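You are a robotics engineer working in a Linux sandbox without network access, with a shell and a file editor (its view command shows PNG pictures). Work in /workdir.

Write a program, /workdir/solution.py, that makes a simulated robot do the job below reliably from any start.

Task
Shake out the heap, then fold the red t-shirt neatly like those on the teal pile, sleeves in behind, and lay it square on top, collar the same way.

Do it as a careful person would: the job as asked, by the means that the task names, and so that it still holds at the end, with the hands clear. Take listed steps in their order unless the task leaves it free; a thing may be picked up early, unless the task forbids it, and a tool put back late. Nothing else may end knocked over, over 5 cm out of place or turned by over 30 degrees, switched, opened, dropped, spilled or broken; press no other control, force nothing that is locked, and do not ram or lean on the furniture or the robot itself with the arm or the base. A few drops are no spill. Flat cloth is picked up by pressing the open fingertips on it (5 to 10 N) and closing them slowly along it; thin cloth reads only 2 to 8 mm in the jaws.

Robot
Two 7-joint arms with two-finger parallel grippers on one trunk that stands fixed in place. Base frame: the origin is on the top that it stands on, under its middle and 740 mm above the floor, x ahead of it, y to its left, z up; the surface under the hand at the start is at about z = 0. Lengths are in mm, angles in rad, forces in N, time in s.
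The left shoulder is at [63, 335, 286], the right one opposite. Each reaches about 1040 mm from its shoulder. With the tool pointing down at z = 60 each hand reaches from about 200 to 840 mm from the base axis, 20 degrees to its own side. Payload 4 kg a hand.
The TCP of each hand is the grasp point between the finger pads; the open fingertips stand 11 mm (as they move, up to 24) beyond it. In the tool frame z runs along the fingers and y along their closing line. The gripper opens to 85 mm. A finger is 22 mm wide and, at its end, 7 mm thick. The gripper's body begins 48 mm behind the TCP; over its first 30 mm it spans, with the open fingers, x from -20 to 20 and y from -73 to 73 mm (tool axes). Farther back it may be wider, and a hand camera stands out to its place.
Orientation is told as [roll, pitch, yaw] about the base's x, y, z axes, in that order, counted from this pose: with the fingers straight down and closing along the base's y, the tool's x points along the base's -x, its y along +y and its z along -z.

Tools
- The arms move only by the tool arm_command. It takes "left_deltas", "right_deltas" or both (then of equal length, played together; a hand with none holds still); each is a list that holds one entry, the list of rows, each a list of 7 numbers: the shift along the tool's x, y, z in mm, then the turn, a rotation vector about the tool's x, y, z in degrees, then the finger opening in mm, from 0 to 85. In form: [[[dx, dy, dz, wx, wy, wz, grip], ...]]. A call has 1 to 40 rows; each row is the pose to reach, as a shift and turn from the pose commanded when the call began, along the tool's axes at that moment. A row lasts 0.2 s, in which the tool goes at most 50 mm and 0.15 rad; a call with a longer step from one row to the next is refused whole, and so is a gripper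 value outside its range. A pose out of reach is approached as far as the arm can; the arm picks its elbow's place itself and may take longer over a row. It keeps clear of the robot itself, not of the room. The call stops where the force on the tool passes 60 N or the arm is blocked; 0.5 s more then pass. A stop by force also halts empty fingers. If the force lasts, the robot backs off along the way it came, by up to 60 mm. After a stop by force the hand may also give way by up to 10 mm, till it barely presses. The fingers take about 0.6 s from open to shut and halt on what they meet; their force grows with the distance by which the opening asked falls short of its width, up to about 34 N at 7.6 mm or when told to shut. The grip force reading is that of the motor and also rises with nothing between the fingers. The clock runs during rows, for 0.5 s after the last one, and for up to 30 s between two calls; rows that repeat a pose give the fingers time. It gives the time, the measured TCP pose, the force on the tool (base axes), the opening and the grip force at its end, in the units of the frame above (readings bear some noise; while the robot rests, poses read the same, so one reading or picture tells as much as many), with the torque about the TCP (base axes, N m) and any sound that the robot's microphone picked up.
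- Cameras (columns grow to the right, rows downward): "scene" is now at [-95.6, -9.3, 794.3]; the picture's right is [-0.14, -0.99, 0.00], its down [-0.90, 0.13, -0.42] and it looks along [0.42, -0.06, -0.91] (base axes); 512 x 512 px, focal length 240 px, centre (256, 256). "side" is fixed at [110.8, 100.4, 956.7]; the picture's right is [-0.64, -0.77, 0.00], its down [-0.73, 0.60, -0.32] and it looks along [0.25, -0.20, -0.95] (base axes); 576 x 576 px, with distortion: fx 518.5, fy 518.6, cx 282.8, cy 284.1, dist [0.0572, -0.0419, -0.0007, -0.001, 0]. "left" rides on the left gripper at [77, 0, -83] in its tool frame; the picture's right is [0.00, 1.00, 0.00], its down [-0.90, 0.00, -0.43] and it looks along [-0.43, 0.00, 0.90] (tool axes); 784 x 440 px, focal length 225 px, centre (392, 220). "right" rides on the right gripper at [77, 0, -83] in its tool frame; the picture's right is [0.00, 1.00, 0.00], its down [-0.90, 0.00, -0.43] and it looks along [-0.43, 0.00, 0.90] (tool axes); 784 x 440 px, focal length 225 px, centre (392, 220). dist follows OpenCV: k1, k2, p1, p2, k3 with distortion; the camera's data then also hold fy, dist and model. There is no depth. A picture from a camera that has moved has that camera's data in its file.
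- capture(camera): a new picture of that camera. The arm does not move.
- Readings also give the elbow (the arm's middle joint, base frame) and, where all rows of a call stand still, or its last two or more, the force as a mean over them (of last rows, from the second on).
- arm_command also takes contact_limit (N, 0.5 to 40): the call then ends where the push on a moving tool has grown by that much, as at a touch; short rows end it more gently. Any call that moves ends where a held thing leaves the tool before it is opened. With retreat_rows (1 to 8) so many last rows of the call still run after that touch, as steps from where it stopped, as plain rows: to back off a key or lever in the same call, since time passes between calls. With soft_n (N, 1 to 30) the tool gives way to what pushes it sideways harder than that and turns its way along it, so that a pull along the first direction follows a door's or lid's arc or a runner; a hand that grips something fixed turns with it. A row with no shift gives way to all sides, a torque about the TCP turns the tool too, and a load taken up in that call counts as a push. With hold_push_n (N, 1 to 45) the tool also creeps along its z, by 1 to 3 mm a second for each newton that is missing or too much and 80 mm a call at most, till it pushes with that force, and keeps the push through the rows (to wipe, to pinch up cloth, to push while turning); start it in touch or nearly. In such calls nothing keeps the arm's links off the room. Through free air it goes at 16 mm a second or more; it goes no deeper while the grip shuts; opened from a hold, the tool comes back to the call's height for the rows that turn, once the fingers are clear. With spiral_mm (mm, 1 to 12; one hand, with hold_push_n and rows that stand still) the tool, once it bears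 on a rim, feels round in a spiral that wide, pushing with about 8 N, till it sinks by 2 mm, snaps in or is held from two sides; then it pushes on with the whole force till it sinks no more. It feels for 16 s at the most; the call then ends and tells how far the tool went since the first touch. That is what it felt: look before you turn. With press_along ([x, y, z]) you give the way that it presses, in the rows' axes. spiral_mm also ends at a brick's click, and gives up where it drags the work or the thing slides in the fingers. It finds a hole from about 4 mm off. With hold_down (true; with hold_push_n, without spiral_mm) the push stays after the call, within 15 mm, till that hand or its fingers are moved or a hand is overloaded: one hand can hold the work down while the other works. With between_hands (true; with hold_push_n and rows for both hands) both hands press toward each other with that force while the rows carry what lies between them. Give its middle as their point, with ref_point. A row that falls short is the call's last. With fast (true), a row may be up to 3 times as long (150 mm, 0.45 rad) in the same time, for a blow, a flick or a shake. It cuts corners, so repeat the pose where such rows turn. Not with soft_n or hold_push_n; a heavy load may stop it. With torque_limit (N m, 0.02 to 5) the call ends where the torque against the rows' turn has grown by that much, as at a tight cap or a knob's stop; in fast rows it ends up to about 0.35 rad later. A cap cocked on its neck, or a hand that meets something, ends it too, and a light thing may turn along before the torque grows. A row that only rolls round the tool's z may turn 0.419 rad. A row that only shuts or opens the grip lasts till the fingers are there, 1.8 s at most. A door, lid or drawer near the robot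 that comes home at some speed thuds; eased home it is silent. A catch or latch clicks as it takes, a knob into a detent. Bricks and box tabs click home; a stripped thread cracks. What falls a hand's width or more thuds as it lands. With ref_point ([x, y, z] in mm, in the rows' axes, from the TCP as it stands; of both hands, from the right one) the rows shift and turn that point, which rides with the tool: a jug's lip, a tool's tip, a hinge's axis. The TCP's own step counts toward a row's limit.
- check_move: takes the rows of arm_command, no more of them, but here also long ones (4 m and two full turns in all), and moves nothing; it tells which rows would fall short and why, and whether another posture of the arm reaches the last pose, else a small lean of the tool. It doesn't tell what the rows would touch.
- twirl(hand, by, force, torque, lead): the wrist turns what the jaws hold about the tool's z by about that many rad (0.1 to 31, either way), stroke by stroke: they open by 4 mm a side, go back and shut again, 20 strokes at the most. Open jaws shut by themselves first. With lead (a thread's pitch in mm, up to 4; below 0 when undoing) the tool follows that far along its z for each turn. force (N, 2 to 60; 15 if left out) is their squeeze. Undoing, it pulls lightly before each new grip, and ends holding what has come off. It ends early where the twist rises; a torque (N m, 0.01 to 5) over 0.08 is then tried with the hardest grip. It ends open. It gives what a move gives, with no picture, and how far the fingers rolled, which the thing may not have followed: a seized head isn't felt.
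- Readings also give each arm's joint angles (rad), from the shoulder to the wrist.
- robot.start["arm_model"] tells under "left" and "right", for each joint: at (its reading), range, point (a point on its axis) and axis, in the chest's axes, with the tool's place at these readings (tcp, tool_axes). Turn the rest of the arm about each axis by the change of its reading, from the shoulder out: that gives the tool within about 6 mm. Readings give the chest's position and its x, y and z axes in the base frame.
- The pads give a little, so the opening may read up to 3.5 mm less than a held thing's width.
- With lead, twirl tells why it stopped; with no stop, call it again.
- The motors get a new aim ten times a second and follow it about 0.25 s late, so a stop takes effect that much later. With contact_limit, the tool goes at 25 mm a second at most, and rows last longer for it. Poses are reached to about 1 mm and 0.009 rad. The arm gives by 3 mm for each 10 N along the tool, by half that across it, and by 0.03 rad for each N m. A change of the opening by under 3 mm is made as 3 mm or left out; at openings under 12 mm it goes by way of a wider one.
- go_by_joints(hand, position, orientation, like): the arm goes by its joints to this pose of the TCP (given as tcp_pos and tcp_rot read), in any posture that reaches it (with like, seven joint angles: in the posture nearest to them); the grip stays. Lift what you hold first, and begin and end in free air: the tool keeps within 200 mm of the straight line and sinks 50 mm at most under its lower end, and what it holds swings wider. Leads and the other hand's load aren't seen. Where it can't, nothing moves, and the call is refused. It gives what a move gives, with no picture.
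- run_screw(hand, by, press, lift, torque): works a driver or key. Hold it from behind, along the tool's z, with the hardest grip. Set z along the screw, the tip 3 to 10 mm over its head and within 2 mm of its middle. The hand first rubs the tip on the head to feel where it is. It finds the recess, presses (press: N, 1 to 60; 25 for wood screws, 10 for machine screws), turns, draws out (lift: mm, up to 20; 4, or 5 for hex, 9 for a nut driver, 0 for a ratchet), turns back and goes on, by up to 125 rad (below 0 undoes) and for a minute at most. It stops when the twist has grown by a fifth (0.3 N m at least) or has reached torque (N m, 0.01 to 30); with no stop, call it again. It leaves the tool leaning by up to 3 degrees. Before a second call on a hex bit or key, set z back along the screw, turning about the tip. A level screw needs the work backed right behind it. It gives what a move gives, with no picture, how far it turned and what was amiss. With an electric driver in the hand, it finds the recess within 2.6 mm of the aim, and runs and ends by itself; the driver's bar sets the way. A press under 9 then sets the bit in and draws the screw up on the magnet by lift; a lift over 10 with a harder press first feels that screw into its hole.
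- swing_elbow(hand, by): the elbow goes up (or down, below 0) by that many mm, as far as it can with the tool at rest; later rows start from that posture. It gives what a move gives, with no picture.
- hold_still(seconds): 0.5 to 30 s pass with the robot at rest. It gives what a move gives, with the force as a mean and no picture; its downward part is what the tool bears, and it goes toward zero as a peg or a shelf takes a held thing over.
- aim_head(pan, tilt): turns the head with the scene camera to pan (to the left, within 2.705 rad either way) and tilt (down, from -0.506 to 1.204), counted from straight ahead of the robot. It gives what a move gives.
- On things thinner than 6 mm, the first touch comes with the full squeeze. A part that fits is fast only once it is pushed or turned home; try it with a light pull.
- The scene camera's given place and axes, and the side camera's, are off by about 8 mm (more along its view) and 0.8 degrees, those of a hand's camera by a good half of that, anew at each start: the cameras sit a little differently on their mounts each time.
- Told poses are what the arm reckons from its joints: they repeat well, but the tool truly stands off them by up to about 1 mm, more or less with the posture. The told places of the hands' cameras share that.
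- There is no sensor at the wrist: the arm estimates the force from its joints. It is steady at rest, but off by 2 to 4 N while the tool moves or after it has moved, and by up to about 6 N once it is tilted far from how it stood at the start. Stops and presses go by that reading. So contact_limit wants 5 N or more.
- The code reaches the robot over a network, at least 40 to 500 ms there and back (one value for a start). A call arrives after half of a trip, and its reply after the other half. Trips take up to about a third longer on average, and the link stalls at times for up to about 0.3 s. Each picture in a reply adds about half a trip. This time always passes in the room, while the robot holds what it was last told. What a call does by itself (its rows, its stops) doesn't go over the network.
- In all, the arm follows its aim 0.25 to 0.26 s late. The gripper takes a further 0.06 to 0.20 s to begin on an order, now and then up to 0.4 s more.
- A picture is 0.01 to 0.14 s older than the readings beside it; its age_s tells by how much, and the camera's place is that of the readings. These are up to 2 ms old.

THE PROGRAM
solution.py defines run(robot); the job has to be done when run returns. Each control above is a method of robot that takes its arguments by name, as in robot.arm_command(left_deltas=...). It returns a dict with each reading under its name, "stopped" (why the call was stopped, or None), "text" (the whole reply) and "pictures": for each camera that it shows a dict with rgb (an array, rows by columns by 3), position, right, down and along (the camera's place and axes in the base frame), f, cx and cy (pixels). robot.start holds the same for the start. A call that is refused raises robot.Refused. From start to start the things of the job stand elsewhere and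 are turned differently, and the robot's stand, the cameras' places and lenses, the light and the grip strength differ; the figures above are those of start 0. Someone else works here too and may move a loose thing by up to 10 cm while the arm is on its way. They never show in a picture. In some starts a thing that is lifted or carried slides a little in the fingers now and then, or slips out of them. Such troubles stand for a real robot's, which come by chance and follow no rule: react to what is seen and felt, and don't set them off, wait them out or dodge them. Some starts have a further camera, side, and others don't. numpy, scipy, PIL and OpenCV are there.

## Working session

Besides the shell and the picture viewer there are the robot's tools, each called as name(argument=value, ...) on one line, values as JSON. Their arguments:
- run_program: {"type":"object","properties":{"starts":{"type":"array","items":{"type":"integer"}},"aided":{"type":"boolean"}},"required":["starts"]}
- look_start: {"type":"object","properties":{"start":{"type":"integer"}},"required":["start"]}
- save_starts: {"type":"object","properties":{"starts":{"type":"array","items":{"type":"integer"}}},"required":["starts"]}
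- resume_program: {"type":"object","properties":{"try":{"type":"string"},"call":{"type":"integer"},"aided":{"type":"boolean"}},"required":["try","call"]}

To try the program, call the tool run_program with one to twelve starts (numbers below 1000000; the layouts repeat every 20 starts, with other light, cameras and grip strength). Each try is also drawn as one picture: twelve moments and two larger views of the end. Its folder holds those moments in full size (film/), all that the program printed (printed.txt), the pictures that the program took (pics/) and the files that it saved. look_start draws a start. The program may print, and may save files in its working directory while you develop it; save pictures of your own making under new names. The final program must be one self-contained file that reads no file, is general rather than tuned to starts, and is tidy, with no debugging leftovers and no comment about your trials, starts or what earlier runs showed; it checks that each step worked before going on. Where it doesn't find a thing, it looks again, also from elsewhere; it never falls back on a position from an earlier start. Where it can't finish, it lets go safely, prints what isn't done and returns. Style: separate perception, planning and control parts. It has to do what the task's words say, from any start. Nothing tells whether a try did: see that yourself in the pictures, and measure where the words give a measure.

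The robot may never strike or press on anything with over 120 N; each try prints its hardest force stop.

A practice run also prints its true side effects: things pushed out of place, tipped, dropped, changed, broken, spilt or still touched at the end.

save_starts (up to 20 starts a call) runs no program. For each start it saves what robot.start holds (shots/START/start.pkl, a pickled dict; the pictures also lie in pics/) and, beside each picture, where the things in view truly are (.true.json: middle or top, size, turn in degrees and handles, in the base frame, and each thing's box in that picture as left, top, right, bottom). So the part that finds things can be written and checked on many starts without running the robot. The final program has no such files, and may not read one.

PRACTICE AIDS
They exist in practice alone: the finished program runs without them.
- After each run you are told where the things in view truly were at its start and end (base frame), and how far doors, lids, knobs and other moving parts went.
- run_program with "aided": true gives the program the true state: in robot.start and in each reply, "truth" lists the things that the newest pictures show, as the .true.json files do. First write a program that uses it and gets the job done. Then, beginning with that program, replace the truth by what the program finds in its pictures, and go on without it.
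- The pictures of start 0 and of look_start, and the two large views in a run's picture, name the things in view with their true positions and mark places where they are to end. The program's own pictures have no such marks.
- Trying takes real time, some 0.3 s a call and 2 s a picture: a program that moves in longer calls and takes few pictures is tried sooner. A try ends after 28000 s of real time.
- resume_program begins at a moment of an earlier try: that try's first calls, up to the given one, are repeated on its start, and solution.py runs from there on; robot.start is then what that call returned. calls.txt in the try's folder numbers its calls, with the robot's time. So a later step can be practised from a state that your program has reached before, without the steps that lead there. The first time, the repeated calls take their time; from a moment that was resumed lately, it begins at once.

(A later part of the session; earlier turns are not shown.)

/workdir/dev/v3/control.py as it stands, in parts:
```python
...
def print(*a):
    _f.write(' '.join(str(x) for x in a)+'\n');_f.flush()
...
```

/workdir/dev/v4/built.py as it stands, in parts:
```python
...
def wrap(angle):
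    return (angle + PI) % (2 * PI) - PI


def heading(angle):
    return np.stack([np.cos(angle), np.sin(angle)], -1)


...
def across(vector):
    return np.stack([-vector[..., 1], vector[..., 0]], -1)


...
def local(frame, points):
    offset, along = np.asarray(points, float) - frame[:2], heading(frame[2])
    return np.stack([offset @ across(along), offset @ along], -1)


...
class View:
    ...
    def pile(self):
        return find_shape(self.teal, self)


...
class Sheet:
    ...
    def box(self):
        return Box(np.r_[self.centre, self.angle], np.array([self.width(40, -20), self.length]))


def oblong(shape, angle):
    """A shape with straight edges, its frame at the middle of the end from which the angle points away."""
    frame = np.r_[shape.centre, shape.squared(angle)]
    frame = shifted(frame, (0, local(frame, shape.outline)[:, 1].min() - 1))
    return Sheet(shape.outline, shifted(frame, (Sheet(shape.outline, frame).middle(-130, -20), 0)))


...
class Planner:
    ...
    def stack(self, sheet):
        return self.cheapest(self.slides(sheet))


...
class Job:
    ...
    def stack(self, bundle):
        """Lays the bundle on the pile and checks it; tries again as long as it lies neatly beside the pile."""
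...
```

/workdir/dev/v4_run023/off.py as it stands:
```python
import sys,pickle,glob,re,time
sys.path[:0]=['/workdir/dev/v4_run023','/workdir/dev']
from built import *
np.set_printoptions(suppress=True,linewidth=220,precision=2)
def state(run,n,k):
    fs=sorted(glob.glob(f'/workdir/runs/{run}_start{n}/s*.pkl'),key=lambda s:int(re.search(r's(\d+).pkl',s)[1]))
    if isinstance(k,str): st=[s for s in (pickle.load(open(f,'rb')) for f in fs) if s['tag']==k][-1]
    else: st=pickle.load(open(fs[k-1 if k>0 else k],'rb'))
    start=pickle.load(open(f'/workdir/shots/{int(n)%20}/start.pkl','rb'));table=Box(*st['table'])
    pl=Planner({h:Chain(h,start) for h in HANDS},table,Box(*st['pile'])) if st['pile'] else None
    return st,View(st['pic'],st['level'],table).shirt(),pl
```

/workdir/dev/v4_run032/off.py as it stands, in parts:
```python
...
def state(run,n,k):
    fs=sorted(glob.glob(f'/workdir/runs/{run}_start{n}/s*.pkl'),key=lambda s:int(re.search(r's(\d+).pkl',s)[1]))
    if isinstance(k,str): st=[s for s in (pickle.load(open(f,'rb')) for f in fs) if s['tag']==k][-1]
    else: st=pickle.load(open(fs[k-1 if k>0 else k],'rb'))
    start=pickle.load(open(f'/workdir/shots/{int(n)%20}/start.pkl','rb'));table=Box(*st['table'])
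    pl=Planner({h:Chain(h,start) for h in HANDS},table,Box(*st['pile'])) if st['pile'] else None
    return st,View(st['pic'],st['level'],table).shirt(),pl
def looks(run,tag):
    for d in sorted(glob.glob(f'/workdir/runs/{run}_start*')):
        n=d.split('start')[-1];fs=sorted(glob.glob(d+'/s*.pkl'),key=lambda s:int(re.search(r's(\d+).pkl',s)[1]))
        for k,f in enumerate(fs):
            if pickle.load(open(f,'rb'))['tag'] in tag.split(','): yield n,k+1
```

```bash
cd /workdir/dev/v4; cat e_control.py f_task.py; cat build.py dbg.py opts.py
```

```text
# ======================================================================================================================
# Control
# ======================================================================================================================

DOWN = np.diag([-1., 1., -1.])
UP = np.array([0, 0, 1., 0, 0, 0])
PINCH_FORCE, LEAST_THICKNESS = 7., .6


class Arms:
    """Moves the arms, and raises Trouble where a move or a pinch fails."""

    def __init__(self, robot):
        self.robot, self.state = robot, robot.start
        self.chains = {hand: Chain(hand, robot.start) for hand in HANDS}
        self.opening = {hand: min(85., self.state[hand + '_grip_width']) for hand in HANDS}
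        self.at = {hand: self.measured_stance(hand) for hand in HANDS}

    def measured(self, hand):
        turn = Rotation.from_euler('xyz', self.state[hand + '_tcp_rot']).as_matrix()
        return np.array(self.state[hand + '_tcp_pos'], float), turn @ DOWN

    def measured_stance(self, hand):
        tcp, axes = self.measured(hand)
        fingers = axes[:, 2]
        lean = unit(fingers[:2]) * np.arccos(np.clip(-fingers[2], -1, 1))
        yaw = azimuth(Rotation.from_rotvec([-lean[1], lean[0], 0]).apply(axes[:, 0]))
        tip = tcp + TIP * fingers
        return np.r_[tip, outward(hand, tip) + wrap(yaw - outward(hand, tip)), lean]

    def halt(self, hands):
        self.at.update({hand: self.measured_stance(hand) for hand in hands})
        raise Trouble(self.state['stopped'] or 'a hand fell short of its aim')

    def go_by_joints(self, hand, goal, angles):
        tcp, axes = tool_pose(goal)
        self.state = self.robot.go_by_joints(hand=hand, position=tcp.tolist(), like=angles.tolist(),
                                             orientation=Rotation.from_matrix(axes @ DOWN).as_euler('xyz').tolist())
        self.at[hand] = goal.copy()
        if self.state['stopped'] or norm(self.measured(hand)[0] - tcp) > 15:
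            self.halt([hand])

    def travel(self, goals, postures=None):
        """Takes the named hands to their stances through free air and parks the others."""
        goals = {**PARK, **goals}
        postures = postures or {hand: self.chains[hand].postures(goals[hand], [0.])[0] for hand in HANDS}
        for attempt in range(6):
            now = {hand: np.array(self.state[hand + '_joint angles']) for hand in HANDS}
            try:
                for move in plan_travel(self.chains, now, {hand: (goals[hand], postures[hand]) for hand in HANDS})[attempt]:
                    self.go_by_joints(*move)
                return
            except self.robot.Refused:
                continue
        raise Trouble('the arms found no clear way')

    def send(self, rows, opening=None, **options):
        """Plays rows of stances, in as many calls as it takes."""
        count = len(next(iter(rows.values())))
        openings = {hand: np.broadcast_to(self.opening[hand] if opening is None else opening, count) for hand in rows}
        for first in range(0, count, 40):
            part, deltas = slice(first, first + 40), {}
            for hand, path in rows.items():
                (tcp, axes), (base, base_axes) = tool_pose(path[part]), tool_pose(self.at[hand])
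                turns = np.degrees(Rotation.from_matrix(base_axes.T @ axes).as_rotvec())
                deltas[hand + '_deltas'] = [np.c_[(tcp - base) @ base_axes, turns, openings[hand][part]].tolist()]
            try:
                self.state = self.robot.arm_command(**deltas, **options)
            except self.robot.Refused as refusal:
                raise Trouble(str(refusal))
            astray = bool(self.state['stopped']) or 'out of reach' in self.state['text']
            for hand, path in rows.items():
                self.at[hand], self.opening[hand] = path[part][-1].copy(), float(openings[hand][part][-1])
                (tcp, axes), (aim, aim_axes) = self.measured(hand), tool_pose(self.at[hand])
                if 'hold_push_n' in options:
                    self.at[hand][:3] += aim_axes[:, 2] * ((tcp - aim) @ aim_axes[:, 2] + 2)
                elif norm(tcp - aim) > 15 or Rotation.from_matrix(axes.T @ aim_axes).magnitude() > .1:
                    astray = True
                elif norm(np.array(self.state[hand + '_wrist_force'])) < 4:
                    self.at[hand][:3] += (tcp - aim) / 2
            if astray:
                self.halt(rows)

    def follow(self, paths, step=45., **options):
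        rows = densify({hand: np.vstack([self.at[hand], path]) for hand, path in paths.items()}, step)
        self.send({hand: path[1:] for hand, path in rows.items()}, **options)

    def stay(self, hands, openings, **options):
        self.send({hand: np.array([self.at[hand]] * len(openings)) for hand in hands}, openings, **options)

    def check_hold(self, hands):
        if any(self.state[hand + '_grip_width'] < LEAST_THICKNESS for hand in hands):
            raise Trouble('the fingers hold no cloth')

    def pinch(self, spots, opening, thickness):
        """Presses the open fingertips on the cloth and closes them along it."""
        self.follow({hand: [spot + thickness * UP] for hand, spot in spots.items()}, 30, opening=opening)
        self.stay(spots, [opening] * 2, hold_push_n=PINCH_FORCE)
        self.stay(spots, [opening, 0], hold_push_n=PINCH_FORCE)
        self.send({hand: self.at[hand] + np.outer([4, 5, 6], UP) for hand in spots})
        self.check_hold(spots)

    def perform(self, plan):
        gesture, (paths, postures, marks, _) = plan.gesture, plan.motion
        pause, last = marks[gesture.shake_at or 0], marks[-2]
        self.travel({hand: path[0] for hand, path in paths.items()}, postures)
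        self.pinch({hand: path[1] for hand, path in paths.items()}, gesture.opening, gesture.thickness)
        if gesture.shake_at:
            self.follow({hand: path[2:pause + 1] for hand, path in paths.items()})
            swing = np.r_[unit(sum(path[last, :2] - path[pause, :2] for path in paths.values())), 0, 0, 0, 0]
            self.send({hand: path[pause] + np.outer([60, -10, 60, -10, 60, 0, 0], swing) for hand, path in paths.items()}, fast=True)
            self.check_hold(paths)
        self.follow({hand: path[pause + 1:last + 1] for hand, path in paths.items()}, gesture.step)
        self.stay(paths, [max(32., gesture.opening - 4)] * 2)
        self.follow({hand: path[last + 1:] for hand, path in paths.items()}, 25)

    def let_go(self, ground):
        """Lowers what the hands hold, opens them and lifts them clear."""
        def lower(hand):
            now = self.at[hand]
            if self.opening[hand] == 0 and self.state[hand + '_grip_width'] > LEAST_THICKNESS and now[2] > ground(now[:2]) + 45:
                return lean_to_reach(hand, stance(now, ground(now[:2]) + 40, now[3])[None])
            return now[None]

        for step in (lambda: self.follow({hand: lower(hand) for hand in HANDS}),
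                     lambda: self.stay(HANDS, [40] * 3),
                     lambda: self.follow({hand: [self.at[hand] + max(0, 150 - self.at[hand][2]) * UP] for hand in HANDS})):
            try:
                step()
            except Trouble:
                continue

    def photograph(self, centre, height):
        """A picture from a hand's camera straight above a point."""
        hand, goal = viewpoint(centre, height)
        self.travel({hand: goal})
        self.stay([hand], [85] * 2)
        return self.robot.capture(camera=hand)['pictures'][hand]


# ======================================================================================================================
# The job
# ======================================================================================================================

ROUNDS, SHAKES, ATTEMPTS = 4, 14, 3
LOOKOUTS = np.array([(400., 0.), (380., 330.), (380., -330.)])
ALIGNMENT = 21.
SETBACKS = (Trouble, ValueError, IndexError)


class Job:
    def __init__(self, robot):
        self.robot, self.arms = robot, Arms(robot)
        self.table = self.planner = self.shirt = None
        self.undone = 'the shirt and the pile have not been found'

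    def look_for(self, thing, centre, height, level):
        """Looks from above, and again from elsewhere, till all of a thing is seen: (its shape, the view)."""
        lookouts, found = list(LOOKOUTS), None
        for attempt in range(6):
            if centre is None and not lookouts:
                break
            centre = lookouts.pop(0) if centre is None else centre
            try:
                view = View(self.arms.photograph(centre, min(height + 50 * attempt, 560)), level, self.table)
            except Trouble:
                self.arms.let_go(lambda point: PILE_HEIGHT)
                centre = None
                continue
            shape = thing(view)
            if shape:
                found = shape, view
                if attempt > 2 or not shape.cut_off and norm(shape.centre - centre) < 100:
                    break
            centre = shape and shape.centre
        if not found:
            raise Trouble(f'the {thing.__name__} is nowhere to be seen')
        return found

    def look_at_shirt(self, centre, height=510., level=4.):
        self.shirt, view = self.look_for(View.shirt, centre, height, level)
        return view

    def look_at_pile(self, centre):
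        shape, _ = self.look_for(View.pile, centre, 380., 30.)
        return as_pile(shape), shape.centre

    def survey(self):
        """Finds the table, the pile and the heap."""
        picture = self.robot.start['pictures']['scene']
        scene = View(picture, 0.)
        self.table = find_table(scene)
        if self.table.size.min() < 600:
            self.arms.travel({})
            self.robot.aim_head(pan=0, tilt=1.1)
            picture = self.robot.capture(camera='scene')['pictures']['scene']
            scene = View(picture, 0.)
            self.table = find_table(scene)
        glimpse = View(picture, 20., self.table)
        heap, teal = glimpse.shirt(), glimpse.pile()
        centre = teal and teal.centre
        for offset in ((0, 0), (60, 0), (0, -60 * np.sign(centre[1] if teal else 1))):
            pile, centre = self.look_at_pile(centre if centre is None else centre + offset)
            if pile:
                break
        else:
            raise Trouble('the collar of the pile cannot be made out')
        self.table = find_table(scene, self.look_at_shirt(heap and heap.centre))
        self.planner = Planner(self.arms.chains, self.table, pile)

    def attempt(self, plan):
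        """Carries out a plan and tells whether that went well; lets go if it did not."""
        if plan is None:
            raise Trouble('the hands cannot reach the shirt')
        try:
            self.arms.perform(plan)
        except Trouble:
            self.arms.let_go(self.planner.ground)
            self.planner.misses = (self.planner.misses + 1) % ATTEMPTS
            return False
        self.planner.misses = 0
        return True

    def shake_out(self):
        self.undone = 'the shirt is not shaken out, folded or laid on the pile'
        history = []
        for _ in range(SHAKES):
            plan = self.planner.open_further(self.shirt, history)
            self.look_at_shirt(plan.gesture.centre if self.attempt(plan) else self.shirt.centre)
            if not self.planner.misses:
                history.append(plan.gesture)
            sheet = as_flat(self.shirt)
            if sheet and plan.gesture.name != 'turn':
                return sheet
        raise Trouble('the shirt does not lie flat')

    def fold(self, sheet, planning, before, after, height=510., level=4.):
        """Makes one fold and checks it; tries again as long as the shirt lies as it did before."""
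        for _ in range(ATTEMPTS):
            plan = planning(sheet)
            done = self.attempt(plan)
            self.look_at_shirt(plan.gesture.centre if done else sheet.centre, height, level)
            folded = after(self.shirt, plan.gesture.angle)
            if folded:
                return folded
            sheet = before(self.shirt, sheet.angle)
            if not sheet:
                break
        raise Trouble('a fold did not come out neat')

    def stack(self, bundle):
        """Lays the bundle on the pile and checks it; tries again as long as it lies neatly beside the pile."""
        self.undone = 'the folded shirt does not lie square on the pile'
        for _ in range(ATTEMPTS):
            pile = self.planner.pile = self.look_at_pile(self.planner.pile.frame[:2])[0] or self.planner.pile
            if self.attempt(self.planner.stack(bundle)):
                view = self.look_at_shirt(pile.frame[:2], 440., PILE_HEIGHT + 15)
                bundle = as_bundle(self.shirt, pile.frame[2])
                if bundle and misalignment(bundle, pile, view) < ALIGNMENT:
                    return
                break
            self.look_at_shirt(bundle.centre, 400., 15.)
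            bundle = as_bundle(self.shirt, bundle.angle)
            if not bundle or pile.distance(self.shirt.outline).min() < 0:
                break
        raise Trouble('the shirt did not stay neat and square')

    def fold_and_stack(self):
        sheet = self.shake_out()
        self.undone = 'the shirt is not folded neatly or laid on the pile'
        sheet = self.fold(sheet, self.planner.fold_first_side, as_flat, as_half)
        sheet = self.fold(sheet, self.planner.fold_second_side, as_half, as_strip)
        self.stack(self.fold(sheet, self.planner.fold_across, as_strip, as_bundle, 400., 15.))

    def carry_out(self):
        self.survey()
        for remaining in reversed(range(ROUNDS)):
            try:
                return self.fold_and_stack()
            except SETBACKS:
                if not remaining:
                    raise


def run(robot):
    job = Job(robot)
    try:
        job.carry_out()
        print('The red t-shirt lies folded on the pile.')
    except SETBACKS as trouble:
        job.arms.let_go(lambda point: PILE_HEIGHT)
        print(f'Not done: {job.undone} ({trouble}).')
import sys,glob,os
d='/workdir/dev/v4/'
src=''.join(open(f).read() for f in sorted(glob.glob(d+'[a-g]_*.py'))).rstrip('\n')+'\n'
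open(d+'built.py','w').write(src)
if len(sys.argv)>1:
    open('/workdir/solution.py','w').write(src+(open(d+'debug.py').read() if sys.argv[1]=='debug' else ''))
import sys,os,time,pickle,traceback,builtins,re,json
np.set_printoptions(suppress=True,linewidth=250,precision=1)
_f=open('log.txt','w')
def log(*a): _f.write(' '.join(str(x) for x in a)+'\n');_f.flush()
class D: top={'centre':0,'yaw':0};n=0;t={};piles=[];im=None;tag='start';cpu=time.process_time();robot=None
NO=int(re.search(r'start(\d+)',os.getcwd())[1])
class Spy:
    def __init__(s,r): s.r=r;s.Refused=r.Refused;s.start=r.start;s.truth(r.start)
    def truth(s,r):
        for t in r.get('truth',[]) or []:
            if 'neck' in t: D.t=t
            elif t['centre'][2]>25: D.top=t
    def __getattr__(s,name):
        def call(**k):
            t0=time.time();cpu=time.process_time()-D.cpu
            try: st=getattr(s.r,name)(**k)
            except s.Refused as e: log('   REFUSED',name,e);raise
            finally: D.cpu=time.process_time()
            s.truth(st)
            if name=='capture': log('  #%d capture cpu %.1f'%(s.r._n-1,cpu));return st
            log('  #%d %s/%s cpu %.1f real %.0f clk %.1f'%(s.r._n-1,name[:3],[f.name for f in traceback.extract_stack()[:-1] if f.name not in('send','follow','stay')][-1],cpu,time.time()-t0,st['clock']),st['stopped'] and 'STOPPED '+st['stopped'] or '',*['%s %s F%s w%s'%(h[0],[round(x) for x in st[h+'_tcp_pos']],[round(x) for x in st[h+'_wrist_force']],st[h+'_grip_width']) for h in HANDS])
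            for l in st['text'].split('\n'):
                if not l.startswith(('left_','right_','clock','chest','head')) and 'allow a turn' not in l: log('      !',l)
            return st
        return call
def _tinit(s,m): Exception.__init__(s,m);log('TROUBLE',m)
Trouble.__init__=_tinit
def all(x):
    x=tuple(x);f=sys._getframe(1)
    if f.f_code.co_name.startswith('as_'):
        S=f.f_locals['sheet'];sh=f.f_locals['shape']
        log('CHECK',f.f_code.co_name,''.join('01'[bool(v)] for v in x),'L %.0f w %.0f %.0f %.0f over %.0f'%(S.length,S.width(45,120),S.width(150,-30),S.width(-80,-25),S.overhang()),'em',None if sh.emblem is None else local(S.frame,sh.emblem),'cr',(local(S.frame,sh.creases)[:,1]<80).sum()*4,'sq %.2f'%(sh.squared(S.angle)-S.angle),'bot',np.array([S.bottom(a)-S.length for a in(-125,-100,-70,70,100,125)]).round())
    return builtins.all(x)
_look=Job.look_for
def look_for(s,thing,centre,height,level,*a,**k):
    photo=s.arms.photograph
    def keep(*a,**k): D.pic=photo(*a,**k);return D.pic
    s.arms.photograph=keep
    try: shape,view=_look(s,thing,centre,height,level,*a,**k)
    finally: del s.arms.photograph
    c=shape.centre;t=D.t
    g=np.stack(np.meshgrid(np.arange(c[0]+300,c[0]-300,-1.)[:600],np.arange(c[1]+300,c[1]-300,-1.)[:600],[level],indexing='ij'),-1)[:,:,0]
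    if thing is View.shirt:
        D.c=c;D.n+=1;D.im=cv2.remap(D.pic['rgb'],(project(D.pic,g)-.5).astype(np.float32),None,cv2.INTER_CUBIC)[:,:,::-1].copy()
        cv2.putText(D.im,'%s z%d o%.2f'%(D.tag,t.get('top_z',0),t.get('lies_open',0)),(5,590),0,1.1,(255,0,0),2);cv2.imwrite('s%d.png'%D.n,D.im)
        col=shape.collar()
        log('LOOK s%d #%d'%(D.n,s.robot.r._n-1),D.tag,'c',c.round(),'area %.2f em %.2f cut %d collar %s hem %d'%(shape.area/SHIRT_AREA,shape.emblem_share,shape.cut_off,None if col is None else int(norm(place(col,(0,27))-t.get('neck',[0,0])[:2])),shape.hem() is not None),'open',t.get('lies_open'),'z',t.get('top_z'),'teal',getattr(D,'top',{}).get('centre'))
        log('   truth',json.dumps({k:t.get(k) for k in('own_corners','neck','corners')}))
        pickle.dump(dict(pic=D.pic,level=level,table=s.table and tuple(s.table),pile=s.planner and tuple(s.planner.pile),truth=t,tag=D.tag,centre=c,angle=getattr(D,'angle',0),call=s.robot.r._n-1),open('s%d.pkl'%D.n,'wb'))
    else: log('PILE',as_pile(shape),getattr(D,'top',None))
    return shape,view
Job.look_for=look_for
_perform=Arms.perform
def perform(s,plan):
    g=plan.gesture;D.tag=g.name;D.angle=g.angle
    log('GESTURE',g.name,'#%d'%(s.robot.r._n-1),''.join(h[0] for h in plan.motion.paths),'cost %.0f motion %.0f'%(plan.cost,plan.motion.cost),'grips',g.tracks[:,0,:2].round().tolist(),'to',g.centre.round(),round(np.degrees(wrap(g.angle))))
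    if D.im is not None:
        px=lambda P:np.stack([D.c[1]+300-P[...,1],D.c[0]+300-P[...,0]],-1).astype(np.int32)
        for tr in g.tracks:
            cv2.circle(D.im,px(tr[0]).tolist(),6,(255,0,0),-1)
            if g.name in('stack','second side','cross fold'): cv2.polylines(D.im,[px(tr)],False,(255,0,0),1)
        cv2.imwrite('s%d.png'%D.n,D.im)
    try: _perform(s,plan)
    except Trouble: D.tag+='!';raise
Arms.perform=perform
_mis=misalignment
def misalignment(b,p,v): m=_mis(b,p,v);log('MISALIGN %.0f'%m,'off',local(p.frame,b.box().frame[:2]),'%.2f'%wrap(b.angle-p.frame[2]),b.box().size,p.size,D.top['centre'],D.top['yaw']);return m
_run=run
def resume(robot,folder,n):
    st=pickle.load(open(f'/workdir/runs/{folder}/s{n}.pkl','rb'))
    robot.start={**pickle.load(open('/workdir/shots/%d/start.pkl'%(NO%20),'rb')),**robot.start}
    job=Job(robot);job.table=Box(*st['table']);job.planner=Planner(job.arms.chains,job.table,Box(*st['pile']))
    D.tag=st['tag'];D.angle=st['angle'];D.pic=st['pic'];D.t=st['truth']
    job.arms.photograph=lambda *a,**k:st['pic']
    job.look_at_shirt(st['centre'],510.,st['level'])
    return job,st
def run(robot):
    robot=Spy(robot)
    try: main(robot)
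    except Exception: log('CRASH',traceback.format_exc())
    log('END')
main=_run
exec(open('/workdir/dev/v4/opts.py').read())
ROUNDS=2;SHAKES=12;SETBACKS=(Trouble,)
```

```bash
cd /workdir/dev/v4; sed -n 1,70p d_gestures.py; cat off.py mock.py t_s3.py opts_resume.py; cat ends.py
```

```text
# ======================================================================================================================
# Planning: the gestures
# ======================================================================================================================

SPOTS = np.array(list(itertools.product(np.arange(200., 660., 20.), np.arange(-400., 420., 20.), np.radians(np.arange(0, 360, 15)))))
ROBOT_FEET, WORKPLACE = np.array([(35., 0.), (60., 330.), (60., -330.)]), np.array([420., 0.])
SLIDE_PROFILE = np.array([(0, 56), (25, 70), (70, 102), (130, 127), (190, 112), (250, 85), (330, 70)], float)
FOLD_LOSS, TRAIL = 8., 105.

Gesture = namedtuple('Gesture', 'name tracks centre angle opening thickness shake_at step sweep cost', defaults=(35., 7., None, 45., 0., 0.))
Plan = namedtuple('Plan', 'gesture motion cost')


def carry(grips, goals, turn, trail, hang, yaws, lead, drag, end_lean):
    """Tracks that lift cloth till it hangs free and lay it down again, so that it trails from the goals."""
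    start, end = grips.mean(0), goals.mean(0)
    lifted, above = start + lead * hang / 2, end + trail * (hang + drag)
    steps = [(start, 0, 0, 0), (start + (lifted - start) * .3, .4 * hang, 0, 0), (lifted, .9 * hang, .15, 0),
             ((lifted + above) / 2, hang + 20, .6, 0), (above, hang + 20, 1, 0),
             (end + trail * (.85 * hang + .7 * drag), .82 * hang, 1, 0),
             (end + trail * (.5 * hang + .4 * drag), .4 * hang + 5, 1, .4),
             (end + trail * .18 * hang, .06 * hang + 14, 1, 1), (end, 14, 1, 1)]
    firsts, lasts = local(np.r_[start, 0], grips), local(np.r_[end, turn], goals)
    return np.array([[stance(place((*middle, turn * share), first + (last - first) * share), z, yaw + turn * share,
                             trail * end_lean * lean) for middle, z, share, lean in steps]
                     for first, last, yaw in zip(firsts, lasts, yaws)])


def turn_over(grips, goals, yaws, end_heights, rise, end_lean):
    """Tracks that turn a part of the cloth over like a page."""
    return np.array([[stance(grip + way * (1 - np.cos(phase)) / 2, (rise * norm(way) / 2 + 8) * np.sin(phase) + z * phase / PI,
                             yaw, -unit(way) * end_lean * phase / PI) for phase in np.linspace(0, PI, 9)]
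                     for grip, way, yaw, z in zip(grips, goals - grips, yaws, end_heights)])


def slide_route(start, end, run_up):
    """The frames that a bundle's leading edge passes as it swings into line with the pile and runs up to it, and a
    cost for the ways in which that strains the bundle."""
    first, gate = shifted(start, (0, -TRAIL)), shifted(end, (0, -TRAIL - run_up), start[2] + wrap(end[2] - start[2]) - end[2])
    tails = np.linspace(first, gate, 5)
    aside, ahead = np.array([local((here + there) / 2, there[:2]) * 2 for here, there in zip(tails, tails[1:])]).T
    cost = (np.abs(aside).sum() / 60) ** 2 + (np.maximum(-ahead, 0).sum() / 12) ** 2 + 4 * (gate[2] - first[2]) ** 2
    straight = [shifted(gate, (0, run_up - rest)) for rest in SLIDE_PROFILE[::-1, 0] if rest < run_up]
    return np.array([shifted(tail, (0, TRAIL)) for tail in (*tails, *straight)]), cost


def strain(hand, points):
    """A rough cost of pinching at points with a hand."""
    reach, other = norm(points - SHOULDER[hand][:2]), norm(points - SHOULDER[hand][:2] * [1, -1])
    excess = np.maximum([(290 - reach) / 20, (reach - 680) / 25, (200 - norm(points)) / 15, (200 - other) / 15], 0)
    return ((reach - 470) / 180) ** 2 + (excess ** 2).sum(0)


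def pair_strain(*pairs):
    """A rough cost of taking two pinches through several pairs of points."""
    def cost(left, right):
        return strain('left', left) + strain('right', right) + (np.maximum(right[..., 1] - left[..., 1] - 40, 0) / 40) ** 2
    return np.minimum(*(sum(cost(pair[..., first, :], pair[..., 1 - first, :]) for pair in pairs) for first in (0, 1)))


def rectangle(half_width, first, last):
    return np.array([(half_width, first), (half_width, last), (-half_width, last), (-half_width, first)], float)


def model_sheet(frame, corners):
    return Sheet(place(frame, even_steps(np.vstack([corners, corners[:1]]), CELL)), frame)


class Planner:
    """Chooses where to pinch the shirt and where to lay it. After a miss it pinches farther in and leaves more room."""
import sys,pickle,glob,re,time
sys.path[:0]=['/workdir/dev/v4','/workdir/dev']
from built import *
np.set_printoptions(suppress=True,linewidth=220,precision=2)
def state(run,n,k):
    fs=sorted(glob.glob(f'/workdir/runs/{run}_start{n}/s*.pkl'),key=lambda s:int(re.search(r's(\d+).pkl',s)[1]))
    if isinstance(k,str): st=[s for s in (pickle.load(open(f,'rb')) for f in fs) if s['tag']==k][-1]
    else: st=pickle.load(open(fs[k-1 if k>0 else k],'rb'))
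    start=pickle.load(open(f'/workdir/shots/{int(n)%20}/start.pkl','rb'));table=Box(*st['table'])
    pl=Planner({h:Chain(h,start) for h in HANDS},table,Box(*st['pile'])) if st['pile'] else None
    return st,View(st['pic'],st['level'],table).shirt(),pl
def looks(run,tag):
    for d in sorted(glob.glob(f'/workdir/runs/{run}_start*')):
        n=d.split('start')[-1];fs=sorted(glob.glob(d+'/s*.pkl'),key=lambda s:int(re.search(r's(\d+).pkl',s)[1]))
        for k,f in enumerate(fs):
            if pickle.load(open(f,'rb'))['tag'] in tag.split(','): yield n,k+1
import sys,os,pickle,glob,json,time,numpy as np,cv2
sys.path[:0]=['/workdir/dev/v4','/workdir/dev']
import built as B
from built import *
np.set_printoptions(suppress=True,linewidth=200,precision=2)
n=int(sys.argv[1]);sys.path.append('/workdir/dev/v3');from piles import PILES
R0=np.diag([-1.,1,-1])
def ori(r=0,p=0,y=0): return Rotation.from_euler('xyz',[r,p,y]).as_matrix()@R0
def rpy(R): return [float(a) for a in Rotation.from_matrix(R@R0).as_euler('xyz')]
H=[(0,14),(30,10),(53,0),(63,14),(90,26),(140,40),(240,110),(205,190),(158,175),(158,430)]
FLAT=np.array(H+[(-a,d) for a,d in H[:0:-1]],float)
def clip(P,lo,hi,L=999): return np.c_[np.clip(P[:,0],lo,hi),np.minimum(P[:,1],L)]
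class M:
    class Refused(Exception): pass
    def __init__(s):
        s.start=pickle.load(open(f'/workdir/shots/{n}/start.pkl','rb'));s.st=dict(s.start);s._n=1;s.st['text']='';s.st['stopped']=None
        T=json.load(open(f'/workdir/shots/{n}/pics/000_scene.true.json'))['things'];s.table=find_table(View(s.start['pictures']['scene'],0.))
        t=([t for t in T if 'neck' not in t and t['centre'][2]>25]+[dict(centre=PILES.get(n,(345,420,90))[:2],yaw=PILES.get(n,(0,0,90))[2])])[0];s.pile=shifted(np.r_[t['centre'][:2],np.radians(t['yaw']-90)],(0,-108))
        s.shape=np.array([t for t in T if 'neck' in t][0]['corners'])[:,:2];s.em=None;s.rows=0;s.joints=0
    def aim_head(s,**k): return s.st
    def go_by_joints(s,hand,position,orientation,like):
        s.joints+=1;s.st=dict(s.st);s.st[hand+'_tcp_pos']=position;s.st[hand+'_tcp_rot']=orientation;s.st[hand+'_joint angles']=like;return s.st
    def arm_command(s,**k):
        s.st=dict(s.st)
        for h in('left','right'):
            if h+'_deltas' in k:
                r=np.array(k[h+'_deltas'][0]);d=np.diff(np.vstack([np.zeros(7),r]),axis=0);Rr=Rotation.from_rotvec(np.radians(np.vstack([np.zeros(3),r[:,3:6]])))
                f=3 if k.get('fast') else 1
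                assert np.linalg.norm(d[:,:3],axis=1).max()<=50*f and (Rr[:-1].inv()*Rr[1:]).magnitude().max()<=.15*f,(d,)
                Q=ori(*s.st[h+'_tcp_rot']);p0=np.array(s.st[h+'_tcp_pos']);s.st[h+'_tcp_pos']=(p0+Q@r[-1,:3]).tolist();s.st[h+'_tcp_rot']=rpy(Q@Rr[-1].as_matrix())
                q=np.array([s.st[h+'_joint angles']]);c=Chain(h,s.start)
                for row,R in zip(r,Rr[1:]):
                    for _ in range(2): q=c.step(q,p0+Q@row[:3],Q@R.as_matrix())
                s.st[h+'_joint angles']=q[0].tolist();s.st[h+'_grip_width']=max(3.,r[-1,6])
        s.rows+=len(r)
        return s.st
    def capture(s,camera):
        if camera=='scene': return s.start
        im=np.zeros((1600,1600,3),np.uint8);im[:]=(120,90,60)
        px=lambda P:np.round(np.stack([800-P[:,1],1100-P[:,0]],-1)).astype(np.int32)
        cv2.fillPoly(im,[px(place(s.table.frame,rectangle(s.table.size[0]/2,-s.table.size[1]/2,s.table.size[1]/2)))],(200,200,200))
        cv2.fillPoly(im,[px(place(s.pile,clip(FLAT,-90,90,216)))],(40,140,140))
        cv2.fillPoly(im,[px(s.shape)],(200,70,60))
        if s.em is not None: cv2.circle(im,px(s.em[None])[0].tolist(),33,(240,200,40),-1)
        return {'pictures':{camera:dict(rgb=im,position=np.array([300,0,1e5]),right=np.array([0,-1.,0]),down=np.array([-1.,0,0]),along=np.array([0,0,-1.]),f=1e5,cx=800,cy=800)}}
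m=M();old=B.Arms.perform;t0=time.process_time()
def perform(self,plan):
    global t0
    g=plan.gesture;r0,j0=m.rows,m.joints;t=time.process_time()-t0;old(self,plan);t0=time.process_time()
    print('%-12s cpu %4.1f cost %5.0f motion %5.0f hands %-10s centre %s angle %4.0f rows %d joints %d'%(g.name,t,plan.cost,plan.motion.cost,''.join(h[0] for h in plan.motion.paths),g.centre.round(),np.degrees(wrap(g.angle)),m.rows-r0,m.joints-j0))
    f=np.r_[g.centre,g.angle];m.em=None
    if g.name=='draw': m.shape=place(f,[(0,260),(60,0),(0,-220),(-50,0)])
    elif g.name=='stretch': m.shape=place(f,[(240,-145),(0,150),(-240,-145)])
    elif g.name=='corners': m.shape=place(shifted(f,(0,-220)),clip(FLAT,-170,170,350))
    elif g.name=='spread': f=shifted(f,(0,-215));m.shape=place(f,FLAT);m.em=place(f,(0,150))
    elif g.name=='first side':
        side=np.sign(local(f,g.tracks[:,-1,:2].mean(0))[0])*-1;m.f=f=shifted(f,(-side*60,-215));m.shape=place(f,clip(FLAT,-92,999)*[side,1])
    elif g.name=='second side': m.shape=place(m.f,clip(FLAT,-92,92))
    elif g.name=='cross fold': f=shifted(m.f,(0,430),PI);m.shape=place(f,clip(FLAT,-92,92,215));m.em=place(f,(0,145))
    elif g.name=='stack': f=m.pile;m.shape=place(f,clip(FLAT,-92,92,215));m.em=place(f,(0,145))
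    if g.name not in('draw','stretch','corners'): pass
    cv2.polylines(pic,[px(m.shape)],True,(0,0,255),1)
    for tr in g.tracks:
        if g.name in('first side','stack','second side','cross fold'): cv2.polylines(pic,[px(tr)],False,{'f':(255,0,0),'s':(0,160,0),'c':(0,0,0)}[g.name[0]],1)
px=lambda P:np.round(np.stack([800-P[:,1],950-P[:,0]],-1)/3).astype(np.int32)
pic=cv2.resize(m.capture('left')['pictures']['left']['rgb'][150:1250,:,::-1],None,fx=1/3,fy=1/3)
B.Arms.perform=perform
B.ROUNDS=1
print('START',n,m.table.frame,m.table.size,m.pile)
B.run(m)
cv2.imwrite(f'/workdir/tmp/mock{n}.png',pic)
from off import *
rows=[]
for run in ['032','040']:
 for n,k in looks(run,'stack'):
    s0,h0,_=state(run,n,k-1);s1,h1,pl=state(run,n,k);B=oblong(h0,s0['angle']);S=oblong(h1,pl.pile.frame[2]);p=pl.stack(B)
    F=[];
    for h,P in p.motion.paths.items():
        a=B.angle+P[:,3]-P[1,3];i=p.motion.marks[[0,-2]]
        F.append([*(P[i,4:]*across(heading(a[i]))).sum(1),*(P[i,4:]*heading(a[i])).sum(1)])
    F=np.array(F);df=F[:,1]-F[:,0];da=F[:,3]-F[:,2]
    off=local(pl.pile.frame,S.box().frame[:2]);red=local(pl.pile.frame,np.array(s1['truth']['centre'][:2]));red0=local(B.box().frame,np.array(s0['truth']['centre'][:2]))
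    ax=off[0]+(4 if run=='032' else 0)
    turn=wrap(B.angle-pl.pile.frame[2])
    rows.append([*df,*da,turn,wrap(S.angle-pl.pile.frame[2]),ax,off[1],S.width(40,-20)-B.width(40,-20)])
    print(run,n,k,''.join(h[0] for h in p.motion.paths),np.array(rows[-1]),red0.round(),red.round())
R=np.array(rows);np.save('/workdir/tmp/slides.npy',R)
def pop():
    import fcntl
    with open('/workdir/tmp/queue.txt','r+') as f:
        fcntl.flock(f,fcntl.LOCK_EX);L=f.read().strip().split('\n');f.seek(0);f.truncate();f.write('\n'.join(L[1:]))
    log('VARIANT',L[0]);return eval('dict(%s)'%L[0])
def hang(pl,sheet,lead=.3,clear=20,drag=10,end_lean=.3,inset=10,levels=(66,28),over=7):
    for side in SIDES:
        points=np.array([(side*(sheet.edge(side,level-12,level+12).max()-inset),level) for level in (levels[0],sheet.length-levels[1])])
        grips=place(sheet.frame,points);goals=place(pl.pile.frame,points-[side*over,sheet.length/2])
        out=side*across(heading(sheet.angle));trail=-side*across(heading(pl.pile.frame[2]))
        T=carry(grips,goals,wrap(pl.pile.frame[2]-sheet.angle),trail,165+clear-20,[sheet.angle]*2,-out*lead,drag,end_lean)
        T[:,3:,2]+=PILE_HEIGHT
        yield Gesture('stack',T,pl.pile.frame[:2],pl.pile.frame[2],45.,14.)
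def via(pl,sheet,frames,inset=10,levels=(66,28),over=7,low=70,lam=0,op=45.):
    for side in SIDES:
        points=np.array([(side*(sheet.edge(side,level-12,level+12).max()-inset),level) for level in (levels[0],sheet.length-levels[1])])
        grips,middle=place(sheet.frame,points),points.mean(0)
        start=shifted(sheet.frame,middle,side*PI/2);end=shifted(pl.pile.frame,middle-[side*over,sheet.length/2],side*PI/2);end[2]=start[2]+wrap(end[2]-start[2])
        if local(end,start[:2])[1]>0 or abs(end[2]-start[2])>2 or local(start,end[:2])[1]<0: continue
        F=[(start,0),(start,42)]+[(shifted(end,(a,-b),t),z) for a,b,t,z in frames]+[(shifted(end,(0,-b)),z) for b,z in SLIDE_PROFILE[::-1] if b<frames[-1][1]]
        yield Gesture('stack',np.array([[stance(place(f,g),z,f[2]-side*PI/2,-heading(f[2])*(.1 if z>50 else lam)) for f,z in F] for g in local(start,grips)]),pl.pile.frame[:2],pl.pile.frame[2],op,16.)
def main(robot):
    global SLIDE_PROFILE
    P=pop();job,st=resume(robot,P.get('run','023_start0'),P.get('s',8));pl=job.planner;b=as_bundle(job.shirt,st['angle'])
    robot.aim_head(pan=.6,tilt=1.)
    if 'profile' in P: SLIDE_PROFILE=np.array(P['profile'],float)
    plan=pl.cheapest(hang(pl,b,**P['hang'])) if 'hang' in P else pl.cheapest(via(pl,b,**P['via'])) if 'via' in P else pl.stack(b)
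    log(np.hstack(list(plan.motion.paths.values())).round(2))
    if 'peek' in P:
        follow=job.arms.follow
        def f(paths,*a,**k):
            n=len(next(iter(paths.values())))
            if n<4: return follow(paths,*a,**k)
            cuts=[0]+[c for c in P['peek'] if c<n]+[n]
            for i,j in zip(cuts,cuts[1:]):
                follow({h:p[i:j] for h,p in paths.items()},P.get('step',45));robot.capture(camera='scene');log('   PEEK',j,json.dumps({k:D.t.get(k) for k in('own_corners','neck','corners')}),D.top['centre'],D.top['yaw'])
        job.arms.follow=f
    job.attempt(plan)
    job.look_at_shirt(pl.pile.frame[:2],440.,57.);b=as_bundle(job.shirt,pl.pile.frame[2]);b and misalignment(b,pl.pile)
import sys;sys.path.insert(0,'/workdir/dev')
from util import *
import re
run=sys.argv[1];tags=tuple(sys.argv[2].split(','));sel=sys.argv[3].split(',') if len(sys.argv)>3 else None
ims=[]
for d in sorted(glob.glob(f'/workdir/runs/{run}_start*'),key=lambda s:int(s.split('start')[-1].split('_')[0])):
    n=d.split('start')[-1]
    if sel and n not in sel: continue
    fs=sorted(glob.glob(d+'/s*.pkl'),key=lambda s:int(re.search(r's(\d+).pkl',s)[1]))
    for k,f in enumerate(fs):
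        st=pickle.load(open(f,'rb'));c=st['centre'];a=st['angle'];u=np.array([np.cos(a),np.sin(a)]);v=np.array([-u[1],u[0]])
        if not st['tag'].startswith(tags): continue
        if st['tag']=='stack': c=st['pile'][0][:2]
        I,J=np.meshgrid(np.arange(-160,160,1.),np.arange(-160,160,1.),indexing='ij');P=c+I[...,None]*u+J[...,None]*v
        im=cv2.remap(st['pic']['rgb'],(project(st['pic'],np.dstack([P,np.full(I.shape,st['level'])]))-.5).astype(np.float32),None,cv2.INTER_CUBIC)[:,:,::-1].copy()
        if st['tag']=='stack':
            w,l=(st['pile'][1]/2).astype(int);cv2.rectangle(im,(160-w,160-l),(160+w,160+l),(255,255,0),1)
        cv2.putText(im,'%s.%d %s z%d'%(n,k+1,st['tag'],st['truth'].get('top_z',0)),(5,18),0,.6,(255,0,0),2);ims.append(im)
cv2.imwrite('/workdir/tmp/o.jpg',tile(ims,6),[cv2.IMWRITE_JPEG_QUALITY,88])
```

```bash
cd /workdir; for d in runs/040_*; do echo "== $d"; grep -E '^(GESTURE|TROUBLE|MISAL|CRASH)' $d/log.txt | cut -c1-140 | awk '{ if ($1=="GESTURE") printf "%s%s ", $2, ($3 ~ /^#/ ? "" : "_"$3); else print "\n   " $0 }'; echo; done
```

```text
== runs/040_start120
draw stretch spread first_side second_side cross_fold stack 
   MISALIGN 16 off [-9.4  5.7] 0.03 [180.6 220.6] [180.5 221.7] [342.0, 458.0, 31.0] 103.0

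== runs/040_start41
draw stretch spread turn spread first_side second_side cross_fold 
   TROUBLE the fingers hold no cloth
cross_fold stack 
   MISALIGN 17 off [-7.  11.5] 0.02 [180.5 229.7] [176.8 217.2] [298.0, -350.0, 31.0] -110.0

== runs/040_start42
draw stretch spread first_side second_side cross_fold stack 
   MISALIGN 16 off [-3.2  4. ] 0.08 [177.1 225.4] [169.8 208.7] [449.0, -286.0, 31.0] -29.0

== runs/040_start43
draw stretch turn turn spread first_side second_side cross_fold stack 
   MISALIGN 9 off [0.1 0.2] 0.05 [188.3 217.8] [175.1 215.5] [332.0, 435.0, 31.0] 111.0

== runs/040_start44
draw stretch spread first_side second_side cross_fold stack 
   MISALIGN 11 off [6.  6.9] 0.01 [179.  216.6] [176.6 217.8] [333.0, 449.0, 31.0] 100.0

== runs/040_start47
draw stretch spread first_side second_side cross_fold stack 
   MISALIGN 11 off [ 8.4 -0.3] 0.00 [188.  230.2] [178.4 221. ] [343.0, 377.0, 31.0] 118.0

== runs/040_start48
draw stretch spread first_side second_side cross_fold stack 
   TROUBLE the shirt did not stay neat and square
draw draw stretch corners corners draw stretch corners spread hem first_side second_side cross_fold stack 
   MISALIGN 36 off [-1.8 23.3] 0.11 [188.2 212.9] [172.5 212.1] [459.0, -320.0, 31.0] -23.0

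   TROUBLE the shirt did not stay neat and square

== runs/040_start49
draw stretch spread corners spread turn spread first_side second_side cross_fold stack 
   MISALIGN 41 off [-6.3 22.1] 0.20 [183.1 221.5] [173.6 212.8] [489.0, -412.0, 31.0] -34.0

   TROUBLE the shirt did not stay neat and square
draw 
   TROUBLE the fingers hold no cloth
draw draw stretch spread turn spread hem first_side second_side cross_fold stack 
   MISALIGN 29 off [-2.6 15.2] 0.12 [187.6 226. ] [174.6 213.9] [490.0, -413.0, 31.0] -33.0

   TROUBLE the shirt did not stay neat and square

== runs/040_start51
draw stretch turn spread first_side second_side cross_fold 
   TROUBLE a fold did not come out neat
draw stretch corners draw stretch corners draw stretch corners corners hem draw 
   TROUBLE the shirt does not lie flat

== runs/040_start53
draw stretch spread first_side second_side cross_fold stack 
   MISALIGN 7 off [0.9 2.1] 0.02 [174.  223.2] [171.9 210.9] [296.0, -418.0, 31.0] -99.0

== runs/040_start57
draw stretch spread first_side second_side cross_fold stack 
   MISALIGN 9 off [-0.3 -5. ] 0.01 [186.9 223.5] [172.5 212.3] [354.0, 426.0, 31.0] 66.0

== runs/040_start59
draw stretch spread turn spread first_side 
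   TROUBLE a fold did not come out neat
draw stretch corners first_side 
   TROUBLE a fold did not come out neat
```

```bash
cd /workdir/dev/v4; cat > t_s4.py <<'EOF'
from off import *
rows=[]
for run in ['032','040']:
 for n,k in looks(run,'stack'):
    s0,h0,_=state(run,n,k-1);s1,h1,pl=state(run,n,k);B=oblong(h0,s0['angle']);S=oblong(h1,pl.pile.frame[2]);p=pl.stack(B)
    side=np.sign(local(B.frame,p.gesture.tracks[0,0,:2])[0])
    F=[];lev=[]
    for h,P in p.motion.paths.items():
        a=B.angle+P[:,3]-P[1,3];i=p.motion.marks[[0,-2]]
        F.append([*(P[i,4:]*across(heading(a[i]))).sum(1)*side,*(P[i,4:]*heading(a[i])).sum(1)])
    F=np.array(F);df=F[:,1]-F[:,0];da=F[:,3]-F[:,2]
    off=local(pl.pile.frame,S.box().frame[:2])
    turn=wrap(B.angle-pl.pile.frame[2])
    print(run,n,k,'side',side,''.join(h[0] for h in p.motion.paths),'lean across',F[:,:2].ravel(),'along',F[:,2:].ravel(),'drift',da,'turn %.2f'%turn,'| rot %.2f'%wrap(S.angle-pl.pile.frame[2]),'off',off.round(),'cost %.0f'%p.cost)
EOF
python3 t_s4.py
```

```text
032 21 20 side 1.0 rl lean across [-0.27 -0.31 -0.23  0.39] along [ 0.35  0.29 -0.1  -0.05] drift [-0.05  0.05] turn -0.45 | rot 0.05 off [3. 3.] cost 24
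032 25 17 side 1.0 rl lean across [-0.22  0.5  -0.22 -0.1 ] along [ 0.14 -0.    0.    0.  ] drift [-0.15 -0.  ] turn 0.56 | rot 0.10 off [-11.   3.] cost 15
032 26 9 side 1.0 rl lean across [-0.23  0.7  -0.22 -0.1 ] along [ 0.22  0.07 -0.   -0.  ] drift [-0.15  0.  ] turn 0.09 | rot -0.03 off [ -8. -10.] cost 16
032 28 12 side 1.0 lr lean across [-0.21  0.25 -0.25 -0.03] along [ 0.2   0.3  -0.2  -0.12] drift [0.1  0.08] turn -1.90 | rot 0.04 off [2. 3.] cost 69
032 28 22 side 1.0 rl lean across [-0.22 -0.32 -0.21  0.4 ] along [-0.    0.23 -0.14  0.34] drift [0.23 0.48] turn -1.11 | rot 0.10 off [-6. 12.] cost 60
032 31 9 side 1.0 rl lean across [-0.23 -0.26 -0.22  0.42] along [ 0.14  0.12 -0.    0.3 ] drift [-0.02  0.3 ] turn -1.24 | rot 0.08 off [-3.  4.] cost 54
032 31 22 side 1.0 rl lean across [-0.23 -0.26 -0.22  0.42] along [0.22 0.12 0.   0.3 ] drift [-0.11  0.3 ] turn -0.98 | rot -0.03 off [-5. -2.] cost 46
032 33 10 side 1.0 rl lean across [-0.25 -0.14 -0.22  0.58] along [ 0.14  0.09 -0.    0.14] drift [-0.05  0.14] turn -0.10 | rot 0.01 off [-5.  5.] cost 20
032 34 16 side 1.0 rl lean across [-0.24  0.35 -0.22 -0.1 ] along [ 0.1  -0.04 -0.    0.  ] drift [-0.14  0.  ] turn 0.21 | rot 0.00 off [-3. -4.] cost 11
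032 35 8 side 1.0 rl lean across [-0.22  0.49 -0.23 -0.1 ] along [-0.    0.15 -0.14 -0.  ] drift [0.15 0.14] turn -0.11 | rot 0.02 off [-5.  6.] cost 11
032 36 10 side 1.0 rl lean across [-0.22  0.33 -0.23 -0.1 ] along [-0.    0.17 -0.14 -0.  ] drift [0.17 0.14] turn -0.28 | rot 0.22 off [-17.  11.] cost 13
040 120 8 side 1.0 rl lean across [-0.23  0.43 -0.22 -0.07] along [ 0.14  0.29 -0.    0.1 ] drift [0.15 0.1 ] turn 0.03 | rot 0.03 off [-9.  6.] cost 19
040 41 11 side 1.0 rl lean across [-0.23 -0.3  -0.24  0.26] along [ 0.22  0.45 -0.22  0.02] drift [0.23 0.25] turn 0.62 | rot 0.02 off [-7. 11.] cost 46
040 42 8 side 1.0 rl lean across [-0.22 -0.18 -0.2   0.46] along [-0.    0.06 -0.14  0.24] drift [0.06 0.38] turn -1.02 | rot 0.08 off [-3.  4.] cost 49
040 43 10 side 1.0 rl lean across [-0.25  0.45 -0.22 -0.1 ] along [ 0.1   0.26 -0.   -0.  ] drift [0.16 0.  ] turn -0.63 | rot 0.05 off [0. 0.] cost 25
040 44 8 side 1.0 rl lean across [-0.22  0.67 -0.22 -0.1 ] along [0.14 0.22 0.   0.  ] drift [ 0.08 -0.  ] turn 0.08 | rot 0.01 off [6. 7.] cost 16
040 47 8 side 1.0 rl lean across [-0.26  0.29 -0.22 -0.1 ] along [ 0.09  0.24 -0.   -0.  ] drift [ 0.15 -0.  ] turn -0.48 | rot 0.00 off [ 8. -0.] cost 19
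040 48 8 side 1.0 lr lean across [-0.21  0.25 -0.24 -0.03] along [ 0.1   0.3  -0.35 -0.12] drift [0.2  0.23] turn -1.86 | rot 0.18 off [-3. 22.] cost 71
040 48 22 side 1.0 rl lean across [-0.23 -0.33 -0.22  0.55] along [0.22 0.22 0.   0.47] drift [-0.    0.47] turn -1.14 | rot 0.11 off [-2. 23.] cost 65
040 49 12 side 1.0 rl lean across [-0.22 -0.24 -0.3   0.78] along [-0.    0.18 -0.31  0.47] drift [0.18 0.78] turn -1.72 | rot 0.20 off [-6. 22.] cost 69
040 49 24 side 1.0 rl lean across [-0.22 -0.21 -0.3   0.77] along [-0.    0.26 -0.31  0.49] drift [0.26 0.79] turn -1.74 | rot 0.12 off [-3. 15.] cost 76
040 53 8 side 1.0 rl lean across [-0.22 -0.1  -0.26  0.58] along [ 0.   -0.   -0.31  0.13] drift [-0.    0.44] turn -0.64 | rot 0.02 off [1. 2.] cost 21
040 57 8 side 1.0 rl lean across [-0.23  0.7  -0.22 -0.1 ] along [ 0.14 -0.09 -0.   -0.  ] drift [-0.23  0.  ] turn 0.75 | rot 0.01 off [-0. -5.] cost 20
```

```bash
cd /workdir/dev/v4; rm -f /workdir/tmp/o.jpg; python3 ends.py 040 cross,stack 42,48,49,51
```

```text
(no output)
```

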